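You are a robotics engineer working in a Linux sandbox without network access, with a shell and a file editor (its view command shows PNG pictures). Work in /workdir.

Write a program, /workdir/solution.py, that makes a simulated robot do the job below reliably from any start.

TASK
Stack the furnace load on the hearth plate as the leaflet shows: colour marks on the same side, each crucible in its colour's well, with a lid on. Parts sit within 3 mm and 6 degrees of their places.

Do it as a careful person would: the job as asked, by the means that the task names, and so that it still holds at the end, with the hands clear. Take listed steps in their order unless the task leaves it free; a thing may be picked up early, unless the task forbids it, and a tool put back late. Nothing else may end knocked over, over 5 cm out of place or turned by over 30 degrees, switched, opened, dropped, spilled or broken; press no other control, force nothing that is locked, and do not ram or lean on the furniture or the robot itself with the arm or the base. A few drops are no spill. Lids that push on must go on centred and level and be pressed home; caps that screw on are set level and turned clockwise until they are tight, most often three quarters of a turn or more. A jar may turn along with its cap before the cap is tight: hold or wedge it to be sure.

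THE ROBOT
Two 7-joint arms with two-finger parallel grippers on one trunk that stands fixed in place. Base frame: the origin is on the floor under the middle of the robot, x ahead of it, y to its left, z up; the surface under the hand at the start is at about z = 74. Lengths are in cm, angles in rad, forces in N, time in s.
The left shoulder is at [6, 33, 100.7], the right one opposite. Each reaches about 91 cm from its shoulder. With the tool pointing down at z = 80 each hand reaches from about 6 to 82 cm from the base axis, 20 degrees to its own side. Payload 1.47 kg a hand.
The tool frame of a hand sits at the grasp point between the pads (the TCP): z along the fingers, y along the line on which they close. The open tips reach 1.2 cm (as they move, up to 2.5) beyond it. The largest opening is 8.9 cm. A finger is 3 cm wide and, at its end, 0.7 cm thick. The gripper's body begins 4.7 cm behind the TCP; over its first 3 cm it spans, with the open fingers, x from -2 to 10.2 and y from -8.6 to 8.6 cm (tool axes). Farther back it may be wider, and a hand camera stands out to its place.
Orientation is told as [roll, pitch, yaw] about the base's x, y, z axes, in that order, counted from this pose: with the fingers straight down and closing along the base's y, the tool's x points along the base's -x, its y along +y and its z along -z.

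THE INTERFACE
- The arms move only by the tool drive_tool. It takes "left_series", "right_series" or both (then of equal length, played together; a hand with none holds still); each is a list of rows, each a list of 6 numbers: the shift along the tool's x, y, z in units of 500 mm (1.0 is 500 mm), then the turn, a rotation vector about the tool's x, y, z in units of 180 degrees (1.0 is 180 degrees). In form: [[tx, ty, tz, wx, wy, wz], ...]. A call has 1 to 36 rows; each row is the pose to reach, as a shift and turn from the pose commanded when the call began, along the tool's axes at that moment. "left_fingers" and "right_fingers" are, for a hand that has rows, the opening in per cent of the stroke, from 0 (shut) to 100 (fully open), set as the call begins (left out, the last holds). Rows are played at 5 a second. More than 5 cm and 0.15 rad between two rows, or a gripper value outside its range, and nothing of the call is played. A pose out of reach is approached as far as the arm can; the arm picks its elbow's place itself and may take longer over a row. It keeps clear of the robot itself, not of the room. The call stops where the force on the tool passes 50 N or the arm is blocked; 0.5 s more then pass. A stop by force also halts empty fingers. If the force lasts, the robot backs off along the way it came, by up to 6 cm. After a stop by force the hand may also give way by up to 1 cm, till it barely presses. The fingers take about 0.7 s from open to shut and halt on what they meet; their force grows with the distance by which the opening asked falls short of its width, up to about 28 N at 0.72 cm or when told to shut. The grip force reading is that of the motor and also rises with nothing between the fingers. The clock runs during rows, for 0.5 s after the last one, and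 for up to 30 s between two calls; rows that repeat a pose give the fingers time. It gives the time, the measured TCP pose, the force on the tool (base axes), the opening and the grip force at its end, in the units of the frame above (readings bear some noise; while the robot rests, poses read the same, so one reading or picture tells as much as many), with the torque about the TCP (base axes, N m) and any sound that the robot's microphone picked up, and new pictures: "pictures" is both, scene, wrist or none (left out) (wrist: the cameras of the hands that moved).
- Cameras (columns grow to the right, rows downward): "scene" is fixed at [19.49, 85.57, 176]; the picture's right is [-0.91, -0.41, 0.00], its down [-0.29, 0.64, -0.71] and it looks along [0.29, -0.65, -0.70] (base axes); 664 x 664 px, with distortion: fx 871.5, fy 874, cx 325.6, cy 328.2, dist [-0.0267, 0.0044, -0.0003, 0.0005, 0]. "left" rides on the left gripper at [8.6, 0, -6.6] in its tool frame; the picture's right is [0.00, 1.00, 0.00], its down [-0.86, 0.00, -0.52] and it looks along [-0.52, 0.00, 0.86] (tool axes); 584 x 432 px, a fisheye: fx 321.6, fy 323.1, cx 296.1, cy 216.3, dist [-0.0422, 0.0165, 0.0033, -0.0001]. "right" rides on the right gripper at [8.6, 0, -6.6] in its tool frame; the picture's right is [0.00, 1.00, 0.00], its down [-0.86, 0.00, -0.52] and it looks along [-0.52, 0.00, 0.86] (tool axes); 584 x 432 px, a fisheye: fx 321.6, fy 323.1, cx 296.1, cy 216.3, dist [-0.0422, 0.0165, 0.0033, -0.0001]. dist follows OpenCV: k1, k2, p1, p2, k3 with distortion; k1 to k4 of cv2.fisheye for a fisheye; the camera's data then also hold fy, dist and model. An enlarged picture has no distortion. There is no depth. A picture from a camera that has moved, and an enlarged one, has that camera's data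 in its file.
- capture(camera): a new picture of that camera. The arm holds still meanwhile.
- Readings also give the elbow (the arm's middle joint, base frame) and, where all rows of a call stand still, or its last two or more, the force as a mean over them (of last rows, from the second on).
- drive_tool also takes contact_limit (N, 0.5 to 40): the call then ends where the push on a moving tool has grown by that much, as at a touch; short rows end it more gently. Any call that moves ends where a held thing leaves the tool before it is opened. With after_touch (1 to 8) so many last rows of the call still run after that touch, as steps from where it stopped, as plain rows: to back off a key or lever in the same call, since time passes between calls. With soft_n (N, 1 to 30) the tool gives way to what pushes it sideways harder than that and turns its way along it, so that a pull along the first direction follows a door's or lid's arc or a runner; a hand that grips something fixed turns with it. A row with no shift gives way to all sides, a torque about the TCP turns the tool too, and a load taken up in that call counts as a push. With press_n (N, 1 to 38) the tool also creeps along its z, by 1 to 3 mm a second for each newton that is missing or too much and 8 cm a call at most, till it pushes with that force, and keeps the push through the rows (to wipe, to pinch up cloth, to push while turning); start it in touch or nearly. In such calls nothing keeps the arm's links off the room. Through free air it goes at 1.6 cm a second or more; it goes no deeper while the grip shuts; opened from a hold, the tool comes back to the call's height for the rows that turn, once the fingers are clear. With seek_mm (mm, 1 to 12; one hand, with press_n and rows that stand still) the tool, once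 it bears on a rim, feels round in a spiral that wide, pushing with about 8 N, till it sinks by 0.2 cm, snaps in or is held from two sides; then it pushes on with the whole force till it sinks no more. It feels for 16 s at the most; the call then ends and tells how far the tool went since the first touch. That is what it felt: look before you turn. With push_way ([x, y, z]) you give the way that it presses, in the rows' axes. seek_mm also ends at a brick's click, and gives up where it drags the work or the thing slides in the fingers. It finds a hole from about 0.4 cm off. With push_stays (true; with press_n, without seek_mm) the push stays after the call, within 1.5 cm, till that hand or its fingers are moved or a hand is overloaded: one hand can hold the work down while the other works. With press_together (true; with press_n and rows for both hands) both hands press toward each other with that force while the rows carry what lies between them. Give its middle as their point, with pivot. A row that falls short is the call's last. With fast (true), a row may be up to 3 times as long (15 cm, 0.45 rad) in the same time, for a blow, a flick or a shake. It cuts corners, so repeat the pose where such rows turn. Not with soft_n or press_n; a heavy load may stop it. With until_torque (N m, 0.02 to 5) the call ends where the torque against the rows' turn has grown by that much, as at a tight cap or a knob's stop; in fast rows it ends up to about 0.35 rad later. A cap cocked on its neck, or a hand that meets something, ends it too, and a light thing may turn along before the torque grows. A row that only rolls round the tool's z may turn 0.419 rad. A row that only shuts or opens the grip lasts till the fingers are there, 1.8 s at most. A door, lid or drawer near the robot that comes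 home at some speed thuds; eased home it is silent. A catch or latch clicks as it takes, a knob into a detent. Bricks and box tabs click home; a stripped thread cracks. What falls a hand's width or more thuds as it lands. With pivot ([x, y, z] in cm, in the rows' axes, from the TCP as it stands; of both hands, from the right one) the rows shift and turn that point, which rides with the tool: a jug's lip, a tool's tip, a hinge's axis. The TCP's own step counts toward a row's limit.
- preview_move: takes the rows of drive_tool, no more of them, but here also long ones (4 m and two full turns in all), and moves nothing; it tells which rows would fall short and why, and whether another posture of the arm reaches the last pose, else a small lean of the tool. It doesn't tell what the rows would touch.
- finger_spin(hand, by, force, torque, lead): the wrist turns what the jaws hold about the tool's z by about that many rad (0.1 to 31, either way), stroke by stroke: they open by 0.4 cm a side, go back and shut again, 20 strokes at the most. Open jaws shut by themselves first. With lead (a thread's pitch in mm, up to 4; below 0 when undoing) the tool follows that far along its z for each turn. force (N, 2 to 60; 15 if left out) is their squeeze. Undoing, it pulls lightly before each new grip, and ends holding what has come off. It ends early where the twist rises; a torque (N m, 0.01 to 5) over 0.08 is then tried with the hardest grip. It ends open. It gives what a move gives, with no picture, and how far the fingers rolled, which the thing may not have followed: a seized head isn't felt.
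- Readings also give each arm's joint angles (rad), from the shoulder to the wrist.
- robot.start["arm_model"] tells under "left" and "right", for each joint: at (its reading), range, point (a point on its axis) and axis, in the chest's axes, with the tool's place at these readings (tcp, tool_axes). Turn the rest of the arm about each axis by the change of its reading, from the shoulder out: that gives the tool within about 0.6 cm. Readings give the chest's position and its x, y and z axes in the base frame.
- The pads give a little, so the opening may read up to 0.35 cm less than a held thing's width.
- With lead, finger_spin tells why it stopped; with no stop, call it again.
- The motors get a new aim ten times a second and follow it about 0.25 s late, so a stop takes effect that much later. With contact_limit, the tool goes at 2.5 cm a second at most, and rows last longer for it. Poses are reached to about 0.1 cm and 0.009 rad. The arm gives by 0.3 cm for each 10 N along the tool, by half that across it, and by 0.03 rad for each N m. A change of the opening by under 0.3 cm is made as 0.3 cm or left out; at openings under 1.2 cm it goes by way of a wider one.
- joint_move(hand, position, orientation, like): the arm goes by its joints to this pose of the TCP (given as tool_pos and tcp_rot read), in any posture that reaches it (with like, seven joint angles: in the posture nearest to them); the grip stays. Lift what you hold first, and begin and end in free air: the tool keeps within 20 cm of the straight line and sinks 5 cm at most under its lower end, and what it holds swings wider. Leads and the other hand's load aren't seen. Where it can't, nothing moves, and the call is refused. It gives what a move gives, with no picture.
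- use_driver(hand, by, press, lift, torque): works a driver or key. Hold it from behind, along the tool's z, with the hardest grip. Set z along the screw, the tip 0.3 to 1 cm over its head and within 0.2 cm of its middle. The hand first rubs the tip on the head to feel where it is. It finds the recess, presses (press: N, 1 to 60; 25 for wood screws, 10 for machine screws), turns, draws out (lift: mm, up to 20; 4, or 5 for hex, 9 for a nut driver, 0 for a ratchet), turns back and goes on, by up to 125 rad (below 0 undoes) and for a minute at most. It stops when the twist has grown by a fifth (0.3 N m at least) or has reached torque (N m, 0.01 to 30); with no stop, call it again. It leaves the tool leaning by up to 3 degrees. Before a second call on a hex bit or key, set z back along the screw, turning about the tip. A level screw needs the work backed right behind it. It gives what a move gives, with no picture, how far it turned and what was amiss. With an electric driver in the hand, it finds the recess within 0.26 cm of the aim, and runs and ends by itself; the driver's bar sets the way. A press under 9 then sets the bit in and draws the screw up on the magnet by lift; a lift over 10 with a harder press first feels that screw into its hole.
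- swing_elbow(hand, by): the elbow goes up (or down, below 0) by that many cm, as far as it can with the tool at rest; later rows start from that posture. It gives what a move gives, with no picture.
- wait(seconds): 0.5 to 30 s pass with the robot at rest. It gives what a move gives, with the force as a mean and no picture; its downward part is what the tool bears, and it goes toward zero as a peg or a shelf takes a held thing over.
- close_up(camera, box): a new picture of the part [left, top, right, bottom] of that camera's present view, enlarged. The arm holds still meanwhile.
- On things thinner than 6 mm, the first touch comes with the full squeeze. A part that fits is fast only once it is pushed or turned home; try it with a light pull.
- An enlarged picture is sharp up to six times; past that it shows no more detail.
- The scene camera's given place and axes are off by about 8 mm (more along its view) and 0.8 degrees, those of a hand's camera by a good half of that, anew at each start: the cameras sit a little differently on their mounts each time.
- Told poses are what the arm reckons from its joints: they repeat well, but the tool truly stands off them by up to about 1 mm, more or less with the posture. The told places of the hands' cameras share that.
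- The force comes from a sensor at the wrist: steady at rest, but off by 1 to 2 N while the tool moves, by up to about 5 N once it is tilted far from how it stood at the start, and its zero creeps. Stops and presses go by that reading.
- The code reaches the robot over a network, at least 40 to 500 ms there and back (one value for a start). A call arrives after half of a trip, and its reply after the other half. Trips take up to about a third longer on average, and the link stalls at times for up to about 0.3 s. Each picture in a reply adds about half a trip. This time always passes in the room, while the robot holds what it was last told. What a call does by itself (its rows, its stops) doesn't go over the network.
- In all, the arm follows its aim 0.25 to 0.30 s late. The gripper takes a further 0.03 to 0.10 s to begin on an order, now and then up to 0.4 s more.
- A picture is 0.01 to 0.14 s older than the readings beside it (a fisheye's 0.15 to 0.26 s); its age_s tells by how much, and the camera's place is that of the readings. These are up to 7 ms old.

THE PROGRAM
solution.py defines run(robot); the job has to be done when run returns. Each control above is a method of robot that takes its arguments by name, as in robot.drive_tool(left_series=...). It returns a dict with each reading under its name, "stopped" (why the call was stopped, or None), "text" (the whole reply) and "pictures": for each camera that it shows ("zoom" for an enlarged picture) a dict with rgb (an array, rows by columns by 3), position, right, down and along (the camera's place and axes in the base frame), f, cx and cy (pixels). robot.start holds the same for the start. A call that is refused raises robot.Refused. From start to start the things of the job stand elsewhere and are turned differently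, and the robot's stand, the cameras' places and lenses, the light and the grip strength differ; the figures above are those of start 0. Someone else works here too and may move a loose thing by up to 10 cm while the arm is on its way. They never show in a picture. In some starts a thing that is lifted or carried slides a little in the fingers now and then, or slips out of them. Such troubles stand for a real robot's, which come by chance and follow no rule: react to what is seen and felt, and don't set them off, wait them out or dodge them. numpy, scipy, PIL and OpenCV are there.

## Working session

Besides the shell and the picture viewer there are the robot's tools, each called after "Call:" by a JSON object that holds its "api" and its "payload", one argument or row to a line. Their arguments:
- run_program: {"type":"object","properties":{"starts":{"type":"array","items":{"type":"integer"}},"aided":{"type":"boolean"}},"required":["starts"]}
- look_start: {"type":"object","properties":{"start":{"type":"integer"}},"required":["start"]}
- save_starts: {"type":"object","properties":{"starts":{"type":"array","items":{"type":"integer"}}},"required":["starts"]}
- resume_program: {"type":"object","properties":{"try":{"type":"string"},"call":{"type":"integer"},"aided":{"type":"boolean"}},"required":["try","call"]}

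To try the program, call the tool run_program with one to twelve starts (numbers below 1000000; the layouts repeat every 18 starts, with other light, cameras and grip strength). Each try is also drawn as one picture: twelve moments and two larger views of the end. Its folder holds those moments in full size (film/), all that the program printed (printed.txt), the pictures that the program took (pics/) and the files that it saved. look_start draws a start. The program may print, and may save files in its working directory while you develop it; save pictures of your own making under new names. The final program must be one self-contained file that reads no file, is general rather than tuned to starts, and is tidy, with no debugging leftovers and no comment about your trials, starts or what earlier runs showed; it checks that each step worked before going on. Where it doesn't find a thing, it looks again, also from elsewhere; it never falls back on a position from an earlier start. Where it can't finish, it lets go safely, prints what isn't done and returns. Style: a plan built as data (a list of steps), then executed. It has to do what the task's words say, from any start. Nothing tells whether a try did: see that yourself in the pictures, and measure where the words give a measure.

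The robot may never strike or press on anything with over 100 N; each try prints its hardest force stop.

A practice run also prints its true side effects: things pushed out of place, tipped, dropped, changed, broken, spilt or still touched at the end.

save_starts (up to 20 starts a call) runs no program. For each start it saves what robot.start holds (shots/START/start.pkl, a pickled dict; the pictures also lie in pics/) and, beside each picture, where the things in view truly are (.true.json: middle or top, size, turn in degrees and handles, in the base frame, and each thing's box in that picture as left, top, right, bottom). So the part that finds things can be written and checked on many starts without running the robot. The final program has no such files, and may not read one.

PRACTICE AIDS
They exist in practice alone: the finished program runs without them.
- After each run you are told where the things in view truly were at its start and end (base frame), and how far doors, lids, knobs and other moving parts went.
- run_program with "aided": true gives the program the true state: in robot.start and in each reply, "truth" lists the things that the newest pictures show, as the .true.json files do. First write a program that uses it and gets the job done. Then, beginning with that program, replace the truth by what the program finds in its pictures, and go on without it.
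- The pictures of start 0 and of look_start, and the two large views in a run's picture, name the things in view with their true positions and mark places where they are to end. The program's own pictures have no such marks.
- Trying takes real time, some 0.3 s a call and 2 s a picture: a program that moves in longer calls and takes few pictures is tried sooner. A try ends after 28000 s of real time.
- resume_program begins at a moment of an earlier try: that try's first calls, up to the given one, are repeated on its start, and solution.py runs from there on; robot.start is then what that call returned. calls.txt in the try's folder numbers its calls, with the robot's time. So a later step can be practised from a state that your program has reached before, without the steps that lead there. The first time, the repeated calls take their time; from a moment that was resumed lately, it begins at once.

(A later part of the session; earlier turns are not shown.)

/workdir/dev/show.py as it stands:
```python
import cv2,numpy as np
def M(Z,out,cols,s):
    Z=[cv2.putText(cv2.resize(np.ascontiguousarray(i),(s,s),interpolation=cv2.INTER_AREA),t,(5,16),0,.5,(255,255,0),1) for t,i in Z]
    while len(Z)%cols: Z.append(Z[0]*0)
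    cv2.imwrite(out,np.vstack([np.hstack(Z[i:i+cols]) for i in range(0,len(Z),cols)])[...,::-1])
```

```bash
cd /workdir && cat src/50_work.py; cat dev/hook.py dev/lib.py
```

```text
# ---------------------------------------------------------------- choosing grasps

COLLIDES = 30   # the cost of a pose at which the hand would touch something
DETOUR = 25     # the cost of putting a part down to take it anew


@dataclass
class Grasp:
    hand: Hand
    thing: Thing
    local: np.ndarray   # the pose of the tool in the frame of the thing
    width: float
    cost: float
    direct: bool        # whether the part can go straight to its place in this hold

    @property
    def tool(self):
        return self.thing.pose @ self.local


def holds(kind):
    """The ways to hold a part, as: pose of the tool in its frame, width, drawback."""
    leans = (0, 10, 20, 30, 40) if kind is SHELF else (0, 10, 20, 30, -10, -20)
    offsets = (0, 1, 2) if kind is SHELF else (0,)
    for (yaw, width), lean, offset in product(kind.grips, leans, offsets):
        if kind in (LID, RING):
            offset = -0.6 * np.sign(lean)
        height = kind.grip_height + 1.35 * abs(np.sin(np.radians(lean)))
        tips = pose(yaw=yaw) @ tool_pose((-offset, 0, height), 0, lean)
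        drawback = (lean / 15) ** 2 * (3 if kind in (LID, RING) else 1) + abs(offset) + (lean < 0)
        yield tips @ pose((0, 0, -tip_length(width))), width, drawback


def lying_holds(kind):
    """The like for a part that lies: steep holds, in which it can be stood up on the table."""
    for lean in (70, 55, -30):
        past_axis = kind.flank - 0.2 - 1.4 * np.cos(np.radians(lean))
        tips = tool_pose((np.sign(lean) * past_axis, 0, kind.grip_height + 0.6), 0, lean)
        width = dict(kind.grips)[0]
        yield tips @ pose((0, 0, -tip_length(width))), width, 0


def awkwardness(hand, tool, opening, target, obstacles):
    """What speaks against a pose of the tool: reach, twist, room and the camera's sight."""
    spare = min(hand.spare(tool), hand.spare(raised(tool, 10)))
    twist = abs(hand.twist(tool))
    _, pitch, roll = angles_of(tool)
    if spare < 0.4 or twist > 140 or abs(roll) > 25 or not -75 < pitch < 40:
        return np.inf
    skin = carry(tool, gripper(round(opening, 1)).skin)
    gap = min((thing.gap(skin) for thing in obstacles), default=3)
    blocked = hidden(carry(tool, MOUNT[:3, 3]), target, obstacles).mean()
    return (0.6 * max(2.5 - spare, 0) + (twist / 100) ** 2 + (roll / 12) ** 2
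            + 4 * max(1.3 - gap, 0) ** 2 + COLLIDES * (gap < 0.15) + 5 * blocked)


def best_turn(hand, kind, at, local, opening, obstacles, shunned=()):
    """The best of the turns that leave a part as it is, for a tool at `local`; with its cost.

    Poses of the tool like those in `shunned` cost more.
    """
    target = carry(at, kind.shape.corners)
    turns = [pose(yaw=yaw) for yaw in range(0, 360, kind.turn)]
    costs = [awkwardness(hand, tool, opening, target, obstacles)
             + 3 * sum(distance(tool, bad) < 2 and angle_between(tool, bad) < 25 for bad in shunned)
             for tool in (at @ turn @ local for turn in turns)]
    return turns[np.argmin(costs)], min(costs)


# ---------------------------------------------------------------- the work

STATIONS = ((60, 0), (60, 28), (60, -30), (50, 14), (50, -14), (62, 44), (62, -46), (68, 14),
            (68, -16), (45, 36), (45, -36))
TRIES = 8


class Worker:
    def __init__(self, robot):
        self.robot = robot
        self.hands = [Hand(robot, "left", 1), Hand(robot, "right", -1)]
        self.bench = Bench()
        self.busy = None    # the hand that is not parked
        self.done = set()   # the names of the steps that have worked
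        self.places = []    # the places that have been filled
        self.shunned = []   # poses of a tool at which something went wrong
        self.stations = deque(STATIONS)
        self.offers = 0     # how many more times the load may be brought to its place

    def execute(self, plan):
        """Always do the first step that is not done; a look may find one undone again."""
        failures = Counter()
        while step := next((step for step in plan if step.name not in self.done), None):
            try:
                getattr(self, step.action)(*step.arguments)
                self.done.add(step.name)
            except (Trouble, self.robot.Refused) as trouble:
                print(f"{step.name}: {trouble}")
                failures[step.name] += 1
                if failures[step.name] == TRIES:
                    raise

    # moving about

    def lifted(self, hand, tool):
        """The pose above `tool` at which the hand and its load pass over everything."""
        low = carry(tool, gripper(round(hand.width, 1)).corners)[:, 2].min()
        if hand.load:
            low = min(low, Thing(hand.load.kind, tool @ hand.grip).heights.min())
        return raised(tool, max(self.bench.top() + 1.6 - low, 0))

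    def travel(self, hand, tool, opening=None):
        """Go up, across and to a safe height over `tool`, once the other hand has made room."""
        if self.busy is not hand or (hand.cramped and not hand.load):
            self.withdraw()
        self.busy = hand
        self.rise(hand)
        hand.move(self.lifted(hand, tool), opening=opening)

    def rise(self, hand):
        above = self.lifted(hand, hand.aim)
        if distance(above, hand.aim) > 0.3:
            hand.move(above)

    def descend(self, hand, tool):
        """Come straight down to the pose; tell whether something was touched on the way."""
        above = self.lifted(hand, tool)
        if distance(hand.tool, above) > 0.3 or angle_between(hand.tool, above) > 1:
            hand.move(above)
        return hand.feel(above, tool)

    def park(self, hand):
        self.rise(hand)
        hand.move(tool_pose((52, 60 * hand.side, self.bench.table + 24), 30 * hand.side))
        if abs(hand.joints[2]) > 35 and not hand.load:
            hand.unwind()

    def withdraw(self):
        if self.busy:
            self.park(self.busy)
        self.busy = None

    def unfold(self):
        for hand in self.hands:
            height = max(hand.tool[2, 3], self.bench.table + 24)
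            hand.move(tool_pose((*hand.tool[:2, 3], height), hand.bearing(hand.tool)))
            self.park(hand)

    # looking round

    def free_hand(self, y):
        """An empty hand with which to look at something that far to the left."""
        return min(self.hands, key=lambda hand: 100 * bool(hand.load) - hand.side * np.clip(y, -40, 40)
                   - 16 * (hand is self.busy))

    def look_at(self, hand, target, yaw, lean, away, box=WIDE):
        self.travel(hand, hand.drawn_in(aimed(target, yaw, lean, away), 2), FULL_OPENING)
        return hand.look(box)

    def overview(self, x, y):
        return self.look_at(self.free_hand(y), (min(x, 66), y, self.bench.table), 0, 31, 32)

    def survey(self):
        """Find the plate, and make sure that what has been put on it still sits right."""
        bench = self.bench
        stations = [thing.middle[:2] for thing in bench.known(PLATE)] + list(STATIONS)
        if not any(bench.find_plate(self.overview(*spot), spot) for spot in stations):
            raise Trouble("the plate was not found")
        places = [place for place in self.places if not self.covered(place)]
        if places:
            middle = np.mean([bench.seat(place)[:3, 3] for place in places], axis=0)
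            view = self.look_at(self.free_hand(middle[1]), middle, 0, 0, 24)
            for place in places:
                if bench.sits(view, place) is False:
                    self.confirm(place)

    def covered(self, place):
        """Whether something has been put on or over that place."""
        later = self.places[self.places.index(place) + 1:]
        return any(other.base == place.name or other.kind is SHELF for other in later)

    def confirm(self, place):
        """Look at a doubtful part from other sides. If it does not sit, it has to be put anew."""
        bench, thing = self.bench, self.bench.built[place.name]
        hand, large = self.free_hand(thing.middle[1]), thing.kind is SHELF
        for yaw in (-40, 40):
            view = self.look_at(hand, thing.middle, hand.bearing(thing.pose) + yaw, 10,
                                24 if large else 16, WIDE if large else MEDIUM)
            if bench.sits(view, place):
                return
        self.places.remove(place)
        self.done.discard(place.name)
        bench.loose.append(bench.built.pop(place.name))
        raise Trouble(f"the {place.name} does not sit right")

    def calibrate(self, index):
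        hand, bench = self.hands[index], self.bench
        plate = bench.built["plate"]
        views = [self.look_at(hand, plate.middle, hand.bearing(plate.pose) + yaw * hand.side, lean, 24)
                 for yaw, lean in ((100, 0), (40, 40), (0, -5), (-50, 30), (-100, 0))]
        self.done.discard(FIND_PLATE)
        hand.calibrate(views, plate)
        self.done.add(FIND_PLATE)
        bench.table = plate.pose[2, 3] - PLATE_THICK

    def scout(self, x, y, sought):
        self.bench.refresh(self.overview(x, y), np.array([min(x, 66) + 4, y, 0]), 24, sought)

    def search(self, found, sought=None):
        """Look at the table from one station after the other, till `found()` holds."""
        if sought and self.busy and not found():
            self.scout(*self.busy.tool[:2, 3], sought)
        for _ in STATIONS:
            if not found():
                self.scout(*self.stations[0], sought)
                self.stations.rotate(-1)

    def take_stock(self):
        self.search(lambda: all(len(self.bench.known(kind)) >= kind.count for kind in PARTS))

    # picking

    def parts_for(self, place):
        return [thing for thing in self.bench.loose if place.takes(thing)]

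    def placing(self, hand, place, local, width):
        """How best to turn a part that is held at `local` in its place, and what that costs."""
        seat = self.bench.seat(place)
        skin = carry(seat, place.kind.shape.skin)
        obstacles = [thing for thing in self.bench.things() if thing.gap(skin) > 0.3]
        return best_turn(hand, place.kind, seat, local, width + 0.8, obstacles)

    def choose(self, place):
        """The part, hand and grasp that are least awkward, both to take it and to place it.

        Where no grasp will do for both, one that gets the part to a spare place is chosen.
        """
        kind, bench, grasps = place.kind, self.bench, []
        spare = bench.spare_place(kind)
        for goal, lying in ((place, False), (spare, False), (spare, True)):
            things = [thing for thing in self.parts_for(place) if thing.lying == lying]
            ways = (lying_holds if lying else holds)(kind) if things else ()
            for hand, (local, width, drawback) in product(self.hands, ways):
                cost = drawback + DETOUR * (goal is spare)
                if cost > min((grasp.cost for grasp in grasps), default=np.inf):
                    continue
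                cost += self.placing(hand, goal, local, width)[1]
                for thing in things if cost < np.inf else ():
                    turn, taking = best_turn(hand, kind, thing.pose, local, width + kind.leeway,
                                             bench.things(thing), self.shunned)
                    taking += distance(thing.pose, bench.seat(place)) / 15 + 2 * thing.misses
                    grasps.append(
                        Grasp(hand, thing, turn @ local, width, cost + taking, goal is place))
        best = min(grasps, key=lambda grasp: grasp.cost, default=None)
        if best is None or best.cost == np.inf:
            raise Trouble("no hand can reach the part")
        return best

    def approach(self, place):
        """Bring a hand over a part for the place, and make sure that it still stands there."""
        bench = self.bench
        for _ in range(TRIES):
            self.search(lambda: self.parts_for(place), place.kind)
            if not self.parts_for(place):
                raise Trouble("the part was not found")
            grasp = self.choose(place)
            hand, thing, middle = grasp.hand, grasp.thing, grasp.thing.middle
            self.travel(hand, grasp.tool, grasp.width + thing.kind.leeway)
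            before = {other: other.pose for other in bench.loose}
            bench.refresh(hand.look(WIDE if thing.kind is SHELF else MEDIUM), middle, 14)
            if thing in self.parts_for(place) and all(
                    other in before and distance(other.pose, before[other]) < 0.7
                    for other in bench.loose if norm(other.middle - middle) < 9):
                return grasp
        raise Trouble("the part does not stay where it is")

    def pick(self, grasp):
        hand, thing, kind = grasp.hand, grasp.thing, grasp.thing.kind
        thing.misses += 1
        self.shunned.append(grasp.tool)
        if self.descend(hand, raised(grasp.tool, 0.7)):
            raise Trouble("the fingers met something on the way down")
        found = self.bench.measure(hand.look(WIDE if kind is SHELF else NEAR), kind, thing.pose,
                                   self.bench.things(thing))
        if found.support < 0.7:
            raise Trouble("the part is not between the fingers")
        thing.pose = found.pose
        hand.feel(grasp.tool)
        if distance(hand.tool, grasp.tool) > 0.35:
            raise Trouble("the fingers do not get round the part")
        hand.set_fingers(0)
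        if abs(hand.width - grasp.width) > 0.45:
            hand.set_fingers(grasp.width + kind.leeway)
            raise Trouble("the fingers did not close on the part")
        self.bench.loose.remove(thing)
        hand.load, hand.grip, hand.span = thing, inv(hand.tool) @ thing.pose, hand.width
        hand.grip[1, 3] -= carry(hand.grip, kind.shape.middle)[1]
        thing.misses, self.shunned, self.offers = 0, [], 2 if grasp.direct else 0

    def fetch(self, place):
        """The hand with a part for the place, in a hold in which it may go in."""
        for _ in range(TRIES):
            hand = next((hand for hand in self.hands if hand.load), None)
            if hand is None:
                self.pick(self.approach(place))
            elif self.offers and place.takes(hand.load):
                self.offers -= 1
                return hand
            else:
                self.set_aside(hand)
        raise Trouble("the part cannot be held in a way that suits its place")

    # placing

    def sight_load(self, hand, view):
        """Measure how the load lies in the fingers, where it may have slid down."""
        load, axes = hand.load, pose(yaw=angles_of(hand.tool)[0])
        fits = [fit(view, load.kind.shape, raised(load.pose, -slide), HELD, axes=axes)
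                for slide in (0, 0.35, 0.7, 1.05)]
        found = max(fits, key=lambda found: found.support - 0.1 * distance(found.pose, load.pose))
        if found.support < 0.6:
            raise Trouble("the part does not show in the fingers")
        load.pose, hand.grip = found.pose, inv(hand.tool) @ found.pose

    def sight_base(self, hand, view, place):
        base = self.bench.built[place.base]
        others = self.bench.things(base) + [hand.load]
        found = fit(view, base.kind.shape, base.pose, (1, 1, 0.1, 0.01, 0.01, 2), others)
        if found.share < 0.12:
            return
        if found.support < 0.45:
            self.done.discard(FIND_PLATE)
            raise Trouble(f"the {place.base} is not where it was")
        if base.kind is PLATE:
            self.bench.move_plate(found.pose)
        else:
            base.pose = found.pose

    def lower(self, hand, place):
        """Bring the load into its place, and let go once it is felt to be home."""
        kind, bench = place.kind, self.bench
        large = kind is SHELF

        def goal(height=0.0):
            return raised(bench.seat(place) @ turn @ inv(hand.grip), height)

        def home():
            return hand.tool[2, 3] < goal(0.5 * kind.sink)[2, 3]

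        for _ in range(2):
            turn, cost = self.placing(hand, place, inv(hand.grip), hand.width)
            if cost > COLLIDES:
                raise Trouble("the part cannot be placed as it is held")
            grip = hand.grip
            self.travel(hand, shifted(goal(), [-7 * large, 0, 0]))
            view = hand.look(WIDE if large else MEDIUM)
            self.sight_load(hand, view)
            self.sight_base(hand, view, place)
            if angle_between(grip, hand.grip) < 5:
                break
        if self.descend(hand, goal(kind.sink + 1.0)):
            raise Trouble("the part met something on the way down")
        view = hand.look(WIDE if large else NEAR)
        self.sight_load(hand, view)
        if not large:
            self.sight_base(hand, view, place)
        hand.move(goal(kind.sink + 0.4))
        hand.feel(goal(-0.3), stride=0.2)
        down = list(hand.tool[2, :3] * -1)
        if not home():
            hand.drive([hand.aim] * 12, press_n=6, soft_n=1, push_way=down)
        if not home() and kind is not RING:
            hand.drive([hand.aim] * 3, press_n=8, seek_mm=3, push_way=down)
        if not home():
            raise Trouble("the part does not go into its place")
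        return self.let_go(hand)

    def let_go(self, hand):
        thing, hand.load = hand.load, None
        self.bench.loose.append(thing)
        hand.set_fingers(hand.width + 0.8)
        hand.move(raised(hand.aim, 5))
        return thing

    def set_aside(self, hand):
        """Stand the load on the table, by feel."""
        spare = self.bench.spare_place(hand.load.kind)
        turn, _ = self.placing(hand, spare, inv(hand.grip), hand.width)
        goal = self.bench.seat(spare) @ turn @ inv(hand.grip)
        self.travel(hand, goal)
        if not self.descend(hand, raised(goal, 1)):
            hand.feel(raised(goal, -1), stride=0.2)
        self.let_go(hand)

    def put(self, place):
        try:
            hand = self.fetch(place)
            thing = self.lower(hand, place)
        except Dropped:
            self.scout(*self.busy.tool[:2, 3], place.kind)
            raise
        self.bench.loose.remove(thing)
        self.bench.built[place.name] = thing
        self.places.append(place)
        if not self.bench.sits(hand.look(WIDE if thing.kind is SHELF else NEAR), place):
            self.confirm(place)

    def give_up(self):
        """Put down what is held, at a spare place or else where it is, and take the hands away."""
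        for hand in self.hands:
            with suppress(Trouble, self.robot.Refused):
                if hand.load:
                    self.set_aside(hand)
            with suppress(Trouble, self.robot.Refused):
                if hand.load:
                    hand.feel(raised(hand.aim, self.bench.table - hand.load.heights.min()))
                    self.let_go(hand)
        with suppress(Trouble, self.robot.Refused):
            self.withdraw()


def run(robot):
    worker, plan = Worker(robot), make_plan()
    try:
        worker.execute(plan)
    except Exception as error:
        undone = [step.name for step in plan if step.name not in worker.done]
        print(f"Giving up ({error}). Not done: {', '.join(undone)}")
        worker.give_up()


# ======== development hook
import pickle as _pk, time as _tm, traceback as _tb, sys as _sys
np.set_printoptions(precision=2, suppress=True, linewidth=200)
_L = dict(views=[], fits=[], calls=[]); _F = None; _T = [0]
def _p(*a):
    print(f'{_T[0]:6.1f}', *a, file=_F, flush=True)
def _ps(T):
    e = Rotation.from_matrix(T[:3, :3]).as_euler('ZYX', degrees=True)
    return f'[{T[0,3]:.2f} {T[1,3]:.2f} {T[2,3]:.2f}|{e[0]:.1f} {e[1]:.1f} {e[2]:.1f}]'
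_view_init = View.__init__
def _vi(self, picture, tool, mount, width):
    _view_init(self, picture, tool, mount, width); self.n = len(_L['views'])
    _L['views'].append(dict(f=picture['f'], cx=picture['cx'], cy=picture['cy'], tool=tool, mount=mount, width=width, who=_sys._getframe(2).f_code.co_name))
View.__init__ = _vi
_fit = fit
def fit(view, shape, start, slack, others=(), reach=0.3, axes=np.eye(4), **k):
    f = _fit(view, shape, start, slack, others, reach, axes, **k)
    name = next((k.name for k in (PLATE, *PARTS) if k.shape is shape), 'lid')
    fr = _sys._getframe(1); who = []
    while fr and len(who) < 5:
        if not fr.f_code.co_name.startswith(('<', 'best_of', '_')): who.append(fr.f_code.co_name)
        fr = fr.f_back
    _L['fits'].append(dict(view=view.n, kind=name, start=start, slack=slack, reach=reach, axes=axes, pose=f.pose, support=f.support, share=f.share, who=who, others=[(o.kind.name, o.pose) for o in others]))
    if 'recognise' not in who and who[0] not in ('calibrate', 'find_plate', 'sits') and (who[0] != 'sight_load' or slack[0] < .1) and (who[0] != 'measure' or slack == LEVEL):
        _p(f'    v{view.n} {who[0]} {name}', _ps(f.pose), 'd', f.pose[:3, 3] - start[:3, 3], 'tool', (inv(view.tool) @ f.pose)[:3, 3], f's{f.support:.2f} sh{f.share:.2f}')
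    return f
class _Robot:
    def __init__(s, r): s.r = r; s.start = r.start; s.Refused = r.Refused
    def __getattr__(s, n):
        def call(**k):
            r = getattr(s.r, n)(**k); _T[0] = r.get('time', _T[0]) or _T[0]
            _L['calls'].append((n, k, {a: b for a, b in r.items() if a != 'pictures'}))
            if n == 'drive_tool':
                h = 'left' if 'left_series' in k else 'right'
                if r['stopped'] or 'press_n' in k or 'contact_limit' in k or 'reach' in r['text'] or h + '_fingers' in k and len(k[h + '_series']) == 3:
                    _p(f"  c{len(_L['calls'])} {h}", {a: b for a, b in k.items() if 'series' not in a and a != 'push_way'}, r[h + '_tool_pos'], 'w', r[h + '_gripper_width'], 'F', r[h + '_contact_force'], 'TOUCH' if 'changed by as much' in (r['stopped'] or '') else r['stopped'] or '', ' '.join(l for l in r['text'].split('\n') if not l.startswith(('time', 'left_', 'right_', 'chest', 'stopped', 'stops so far')) and 'joints allow' not in l)[:300])
            return r
        return call
def _wrap(cls, name, before=None, after=None):
    old = getattr(cls, name)
    def _w(self, *a, **k):
        if before: before(self, *a, **k)
        try: r = old(self, *a, **k)
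        except Trouble as t:
            _p('!!', name, t); raise
        if after: after(self, r, *a, **k)
        return r
    setattr(cls, name, _w)
_wrap(Worker, 'put', lambda s, step, *a: _p('== STEP', step.name))
_wrap(Worker, 'survey', lambda s: _p('== SURVEY'), lambda s, r: _p('  plate', _ps(s.bench.built['plate'].pose)))
_wrap(Worker, 'calibrate'); _wrap(Worker, 'take_stock')
_wrap(Worker, 'set_aside', lambda s, h: _p('!! set aside'))
_wrap(Worker, 'confirm', lambda s, h: _p('!! confirm', h.name))
_wrap(Bench, 'sits', None, lambda s, r, v, p: _p('  SITS', p.name, r, _ps(inv(s.seat(p)) @ _L['fits'][-1]['pose']), 's%.2f sh%.2f' % (_L['fits'][-1]['support'], _L['fits'][-1]['share'])))
_wrap(Worker, 'sight_load', None, lambda s, r, h, v: _p('    grip', _ps(h.grip @ FLIP)))
_lg = Worker.let_go
def _let_go(s, hand):
    l = _sys._getframe(1).f_locals
    if 'place' in l: _p('  SHORT', l['place'].name, (hand.tool - l['goal']())[:3, 3])
    return _lg(s, hand)
Worker.let_go = _let_go
_wrap(Worker, 'choose', None, lambda s, g, *a: _p('  grasp', g.hand.name, g.direct, _ps(g.thing.pose), 'tool', angles_of(g.thing.pose @ g.local).round(), 'w', g.width, 'cost', round(g.cost, 1)))
_wrap(Hand, 'calibrate', None, lambda s, r, v, p: _p('mount', s.name, _ps(inv(MOUNT) @ s.mount), 'plate', _ps(p.pose)))
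_wrap(Worker, 'take_stock', None, lambda s, r: [_p('  ', t.kind.name, t.colour, _ps(t.pose)) for t in s.bench.things()])
_ref = Bench.refresh
def _refresh(s, view, *a, **k):
    old = list(s.loose); _ref(s, view, *a, **k)
    f = lambda L: [f'{t.colour or t.kind.name}({t.pose[0,3]:.1f},{t.pose[1,3]:.1f},t{tilt_of(t.pose):.0f})' for t in L]
    gone, new = [t for t in old if t not in s.loose], [t for t in s.loose if t not in old]
    if gone or new: _p(f'  v{view.n} refresh gone', *f(gone), 'new', *f(new))
Bench.refresh = _refresh
_run = run
def run(robot):
    global _F
    _F = open('out.txt', 'w'); t = _tm.process_time()
    try: _run(_Robot(robot))
    except BaseException: _p(_tb.format_exc()); print(_tb.format_exc()[-600:])
    _p('cpu', _tm.process_time() - t)
    _pk.dump(_L, open('log.pkl', 'wb'))
_wrap(Hand, 'unwind', lambda s: _p('  unwind', s.name, s.joints.round()), lambda s, r: _p('   ->', s.joints.round(), _ps(s.tool @ FLIP)))
_wrap(Worker, 'give_up', lambda s: _p('!! GIVE UP', _tb.format_exc()))
import glob,pickle,sys,os
_src=''.join(open(f).read() for f in sorted(glob.glob('/workdir/src/[0-9]*.py')))
exec(compile(_src,'src','exec'))
from show import M
np.set_printoptions(precision=3,suppress=True,linewidth=200)
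def draw(view,items,blockers=(),scale=1,img=None):
    im=view.image.clip(0,255).astype(np.uint8).copy() if img is None else img
    if scale!=1 and img is None: im=cv2.resize(im,None,fx=scale,fy=scale,interpolation=cv2.INTER_CUBIC)
    for shape,at in items:
        P,T,_=view.outline(shape,at)
        ok=view.shows(P,blockers);P,T=P[ok],T[ok]
        if not len(P):continue
        u,n=view.lefts(P,T);o,c=view.snap(u,n,2)
        for a,b,cc in zip(u,o,c):
            col=(0,255,0) if abs(b)<1 and cc>.012 else (255,0,0)
            cv2.circle(im,tuple((((a+.5)*scale-.5)*16).round().astype(int)),16,col,-1,cv2.LINE_AA,4)
    return im
def oldviews(run):
    L=pickle.load(open(f'/workdir/runs/{run}/log.pkl','rb'));out=[];S={}
    for t,r in L:
        for h in('left','right'):
            if h+'_tool_pos' in r:
                S[h]=(rigid(r[h+'_tool_pos'],Rotation.from_euler('xyz',r[h+'_tcp_rot']).as_matrix()@np.diag([-1,1,-1])),r[h+'_gripper_width'])
        z=r['pictures'].get('zoom')
        if z is not None and z['rgb'].shape[0]==584:
            h='right' if t.startswith('right') else 'left'
            out.append((t,z,*S[h]))
    return out
_a=np.arcsin(.5172)
MOUNT0=rigid([8.63,0,-6.62],np.array([[0,1,0],[-np.cos(_a),0,-np.sin(_a)],[-np.sin(_a),0,np.cos(_a)]]).T)
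def load(run):
    d=f'/workdir/runs/{run}';L=pickle.load(open(d+'/log.pkl','rb'))
    pics=sorted(glob.glob(d+'/pics/*_zoom.png'),key=lambda p:int(os.path.basename(p).split('_')[0]))
    def view(i):
        m=L['views'][i];return View(dict(m,rgb=cv2.imread(pics[i])[...,::-1]),m['tool'],m['mount'],m['width'])
    L['view']=view;return L
KN={k.name:k for k in (PLATE,*PARTS)}
def others(f): return [Thing(KN[n],p) for n,p in f['others']]
def tool_of(r,h): return rigid(r[h+'_tool_pos'],Rotation.from_euler('xyz',r[h+'_tcp_rot']).as_matrix()*[-1,1,-1])
def crop(v,im,p,r):
    u=v.project(p);r=int(r*v.scale(p));return cv2.getRectSubPix(im,(2*r,2*r),tuple(map(float,u)))
def closeup(v,shape,at,oth=(),r=None,k=3):
    c=carry(at,shape.middle);r=int((r or shape.radius*1.25)*v.scale(c))
    im=cv2.copyMakeBorder(draw(v,[(shape,at)],oth,scale=k),*[r*k]*4,0);x,y=(v.project(c)*k).astype(int).clip(0,584*k)
    return im[y:y+2*r*k,x:x+2*r*k]
def MM(Z,cols=4,s=380,out='a'):
    M([z if isinstance(z,tuple) else ('',z) for z in Z],f'/workdir/v/{out}.png',cols,s)
```

Call:
{"api": "run_program", "payload": {
  "starts": [0,1,2,3]
}}

```text
start 0: the program ran to its end; ended at 224 s after 78 calls; force stops 0; side effects: none; picture: runs/019_start0/film.png
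truly, at the start (base frame, cm): hearth plate middle [55.9, -3.4, 75.5], turned -93.0 degrees; kiln shelf middle [71.3, -2.2, 75.1], turned -91.0 degrees; kiln prop middle [70.8, 30.7, 78.4], turned -90.0 degrees; kiln prop middle [69.9, -37.8, 78.4], turned -93.0 degrees; firing ring middle [65.0, 36.9, 75.0], turned -90.0 degrees; red powder crucible middle [70.4, 17.6, 76.4], turned -87.0 degrees; crucible lid middle [53.2, 27.9, 75.1], turned 105.0 degrees; green powder crucible middle [58.8, 30.7, 76.4], turned -90.0 degrees; crucible lid middle [65.0, 17.9, 75.5], turned -90.0 degrees; yellow powder crucible middle [64.1, -37.6, 76.4], turned -93.0 degrees; crucible lid middle [53.8, 14.2, 75.3], turned -89.0 degrees; blue powder crucible middle [58.5, -24.5, 76.4], turned -93.0 degrees; crucible lid middle [72.1, 24.3, 75.5], turned 126.0 degrees; black powder crucible middle [65.8, 25.3, 76.4], turned 25.0 degrees; crucible lid middle [57.9, -37.3, 75.5], turned -93.0 degrees; pink powder crucible middle [59.3, 18.3, 76.4], turned 156.0 degrees
truly, at the end (base frame, cm): hearth plate middle [55.9, -3.4, 75.5], turned -93.0 degrees; kiln shelf middle [71.3, -2.2, 75.1], turned -91.0 degrees; kiln prop middle [75.3, 32.8, 76.0], turned -180.0 degrees; kiln prop middle [56.7, 8.3, 79.2], turned -93.0 degrees; firing ring middle [65.0, 36.9, 75.0], turned -90.0 degrees; red powder crucible middle [70.4, 17.6, 76.4], turned -87.0 degrees; crucible lid middle [53.2, 27.9, 75.1], turned 105.0 degrees; green powder crucible middle [58.8, 30.7, 76.4], turned -90.0 degrees; crucible lid middle [65.0, 17.9, 75.5], turned -90.0 degrees; yellow powder crucible middle [64.1, -37.6, 76.4], turned -93.0 degrees; crucible lid middle [53.8, 14.2, 75.3], turned -89.0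 degrees; blue powder crucible middle [58.5, -24.5, 76.4], turned -93.0 degrees; crucible lid middle [72.1, 24.3, 75.5], turned 126.0 degrees; black powder crucible middle [65.8, 25.3, 76.4], turned 25.0 degrees; crucible lid middle [57.9, -37.3, 75.5], turned -93.0 degrees; pink powder crucible middle [59.3, 18.3, 76.4], turned 156.0 degrees
first prop: injected
second prop: no hand can reach the part
second prop: no hand can reach the part
second prop: no hand can reach the part
second prop: no hand can reach the part
second prop: no hand can reach the part
second prop: no hand can reach the part
second prop: no hand can reach the part
second prop: no hand can reach the part
Giving up (no hand can reach the part). Not done: second prop, firing ring, red crucible, green crucible, yellow crucible, blue crucible, lid of the red crucible, lid of the green crucible, lid of the yellow crucible, lid of the blue crucible, inspect the lower tier, shelf, black crucible, pink crucible, purple crucible, orange crucible, lid of the black crucible, lid of the pink crucible, lid of the purple crucible, lid of the orange crucible, inspect the upper tier, take the hands away

start 1: the program ran to its end; ended at 2629 s after 545 calls; force stops 0; side effects: none; picture: runs/019_start1/film.png
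truly, at the start (base frame, cm): hearth plate middle [56.5, -7.3, 75.5], turned -95.0 degrees; kiln shelf middle [69.3, -6.9, 75.1], turned -89.0 degrees; kiln prop middle [70.8, 25.7, 78.4], turned -90.0 degrees; kiln prop middle [69.7, -42.0, 78.4], turned -93.0 degrees; firing ring middle [65.0, 31.9, 75.0], turned -90.0 degrees; red powder crucible middle [65.4, 12.0, 76.4], turned -148.0 degrees; crucible lid middle [53.3, 15.9, 75.1], turned 174.0 degrees; green powder crucible middle [65.3, 21.1, 76.4], turned 180.0 degrees; crucible lid middle [53.2, 26.7, 75.1], turned -61.0 degrees; yellow powder crucible middle [63.9, -41.7, 76.4], turned -93.0 degrees; crucible lid middle [71.2, 19.3, 75.5], turned -90.0 degrees; blue powder crucible middle [58.4, -28.6, 76.4], turned -93.0 degrees; crucible lid middle [60.2, 17.8, 75.5], turned -9.0 degrees; black powder crucible middle [58.7, 24.0, 76.4], turned 110.0 degrees; crucible lid middle [57.7, -41.4, 75.5], turned -93.0 degrees; pink powder crucible middle [65.0, 25.7, 76.4], turned -90.0 degrees
truly, at the end (base frame, cm): hearth plate middle [56.5, -7.3, 75.5], turned -95.0 degrees; kiln shelf middle [69.3, -6.9, 75.1], turned -89.0 degrees; kiln prop middle [55.6, -18.8, 79.2], turned -95.0 degrees; kiln prop middle [57.4, 3.5, 79.3], turned -95.0 degrees; firing ring middle [52.9, -6.9, 76.6], turned -124.0 degrees; red powder crucible middle [57.2, -0.1, 77.5], turned 150.0 degrees; crucible lid middle [57.2, -0.1, 79.6], turned -175.0 degrees; green powder crucible middle [56.7, -4.9, 77.5], turned 117.0 degrees; crucible lid middle [53.2, 26.7, 75.1], turned -61.0 degrees; yellow powder crucible middle [56.3, -9.6, 77.5], turned -20.0 degrees; crucible lid middle [71.2, 19.3, 75.5], turned -90.0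 degrees; blue powder crucible middle [55.9, -14.4, 77.5], turned -23.0 degrees; crucible lid middle [56.7, -5.0, 79.6], turned -73.0 degrees; black powder crucible middle [58.7, 24.1, 76.4], turned 110.0 degrees; crucible lid middle [57.7, -41.4, 75.5], turned -93.0 degrees; pink powder crucible middle [65.0, 25.8, 76.4], turned -90.0 degrees
first prop: injected
red crucible: the part is not between the fingers
inspect the lower tier: the first prop does not sit right
first prop: the part was not found
first prop: the part was not found
first prop: the part was not found
first prop: the part was not found
first prop: the part was not found
first prop: the part was not found
first prop: the part was not found
Giving up (the part was not found). Not done: first prop, inspect the lower tier, shelf, black crucible, pink crucible, purple crucible, orange crucible, lid of the black crucible, lid of the pink crucible, lid of the purple crucible, lid of the orange crucible, inspect the upper tier, take the hands away

start 2: the program ran to its end; ended at 1793 s after 530 calls; force stops 0; side effects: none; picture: runs/019_start2/film.png
truly, at the start (base frame, cm): hearth plate middle [59.3, 3.8, 75.5], turned -88.0 degrees; kiln shelf middle [71.5, 2.0, 75.1], turned -90.0 degrees; kiln prop middle [63.4, 35.0, 78.4], turned -126.0 degrees; kiln prop middle [70.8, -31.3, 78.4], turned -85.0 degrees; firing ring middle [65.0, 41.9, 75.0], turned -90.0 degrees; red powder crucible middle [69.6, 35.1, 76.4], turned -4.0 degrees; crucible lid middle [53.8, 34.9, 75.3], turned -108.0 degrees; green powder crucible middle [53.4, 26.4, 76.0], turned 123.0 degrees; crucible lid middle [65.0, 22.9, 75.5], turned -90.0 degrees; yellow powder crucible middle [65.1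, -31.8, 76.4], turned -85.0 degrees; crucible lid middle [68.1, 27.4, 75.5], turned -88.0 degrees; blue powder crucible middle [57.8, -19.6, 76.4], turned -85.0 degrees; crucible lid middle [71.2, 22.9, 75.5], turned -90.0 degrees; black powder crucible middle [58.8, 22.9, 76.4], turned -90.0 degrees; crucible lid middle [58.9, -32.4, 75.5], turned -85.0 degrees; pink powder crucible middle [59.3, 29.3, 76.4], turned 149.0 degrees
truly, at the end (base frame, cm): hearth plate middle [59.3, 3.8, 75.5], turned -88.0 degrees; kiln shelf middle [64.0, 3.0, 76.7], turned -89.0 degrees; kiln prop middle [59.6, -7.8, 79.2], turned -89.0 degrees; kiln prop middle [59.0, 15.4, 79.2], turned -88.0 degrees; firing ring middle [55.8, 3.7, 76.6], turned -169.0 degrees; red powder crucible middle [59.2, 10.9, 77.5], turned -82.0 degrees; crucible lid middle [53.8, 34.9, 75.3], turned -108.0 degrees; green powder crucible middle [59.3, 6.2, 77.5], turned -177.0 degrees; crucible lid middle [59.2, 10.9, 79.6], turned -88.0 degrees; yellow powder crucible middle [59.4, 1.5, 77.5], turned -140.0 degrees; crucible lid middle [68.1, 27.4, 75.5], turned -88.0 degrees; blue powder crucible middle [59.6, -3.4, 77.5], turned -22.0 degrees; crucible lid middle [59.3, 6.1, 79.6], turned -134.0 degrees; black powder crucible middle [58.8, 22.9, 76.4], turned -90.0 degrees; crucible lid middle [58.9, -32.4, 75.5], turned -85.0 degrees; pink powder crucible middle [59.3, 29.3, 76.4], turned 149.0 degrees
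first prop: injected
solution.py:1472: UserWarning: Gimbal lock detected. Setting third angle to zero since it is not possible to uniquely determine all angles.
  if after: after(self, r, *a, **k)
shelf: the part slipped out of the fingers
shelf: the part was not found
shelf: the part was not found
shelf: the part was not found
shelf: the part was not found
shelf: the part was not found
shelf: the part was not found
shelf: the part was not found
Giving up (the part was not found). Not done: shelf, black crucible, pink crucible, purple crucible, orange crucible, lid of the black crucible, lid of the pink crucible, lid of the purple crucible, lid of the orange crucible, inspect the upper tier, take the hands away

start 3: the program ran to its end; ended at 875 s after 434 calls; force stops 0; side effects: none; picture: runs/019_start3/film.png
truly, at the start (base frame, cm): hearth plate middle [56.5, -2.0, 75.5], turned 71.0 degrees; kiln shelf middle [71.5, -3.0, 75.1], turned -90.0 degrees; kiln prop middle [70.8, 30.7, 78.4], turned -90.0 degrees; kiln prop middle [68.7, -35.8, 78.4], turned -90.0 degrees; firing ring middle [65.0, 36.9, 75.0], turned -90.0 degrees; red powder crucible middle [57.9, 17.9, 76.4], turned -161.0 degrees; crucible lid middle [58.8, 24.3, 75.5], turned -90.0 degrees; green powder crucible middle [58.8, 30.7, 76.4], turned -90.0 degrees; crucible lid middle [53.2, 23.7, 75.1], turned 23.0 degrees; yellow powder crucible middle [62.9, -35.8, 76.4], turned -90.0 degrees; crucible lid middle [71.2, 24.3, 75.5], turned -90.0 degrees; blue powder crucible middle [56.7, -23.0, 76.4], turned -90.0 degrees; crucible lid middle [71.2, 17.9, 75.5], turned -90.0 degrees; black powder crucible middle [64.7, 16.3, 76.4], turned -114.0 degrees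; crucible lid middle [56.7, -35.8, 75.5], turned -90.0 degrees; pink powder crucible middle [65.0, 30.7, 76.4], turned -90.0 degrees
truly, at the end (base frame, cm): hearth plate middle [56.5, -2.0, 75.5], turned 71.0 degrees; kiln shelf middle [56.5, -2.0, 82.7], turned 71.0 degrees; kiln prop middle [52.8, -13.0, 79.2], turned -109.0 degrees; kiln prop middle [60.2, 9.0, 79.2], turned -108.0 degrees; firing ring middle [59.9, -3.1, 76.6], turned -123.0 degrees; red powder crucible middle [54.2, -8.8, 77.5], turned -88.0 degrees; crucible lid middle [58.9, 4.9, 79.6], turned -94.0 degrees; green powder crucible middle [55.8, -4.3, 77.5], turned -52.0 degrees; crucible lid middle [57.3, 0.3, 86.7], turned -41.0 degrees; yellow powder crucible middle [57.3, 0.3, 77.5], turned 13.0 degrees; crucible lid middle [58.8, 4.9, 86.7], turned -139.0 degrees; blue powder crucible middle [58.9, 4.9, 77.5], turned 103.0 degrees; crucible lid middle [57.4, 0.2, 79.6], turned -138.0 degrees; black powder crucible middle [54.3, -8.8, 84.6], turned -174.0 degrees; crucible lid middle [55.8, -4.2, 86.7], turned -34.0 degrees; pink powder crucible middle [55.8, -4.2, 84.6], turned -166.0 degrees
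first prop: injected
blue crucible: the fingers met something on the way down
```

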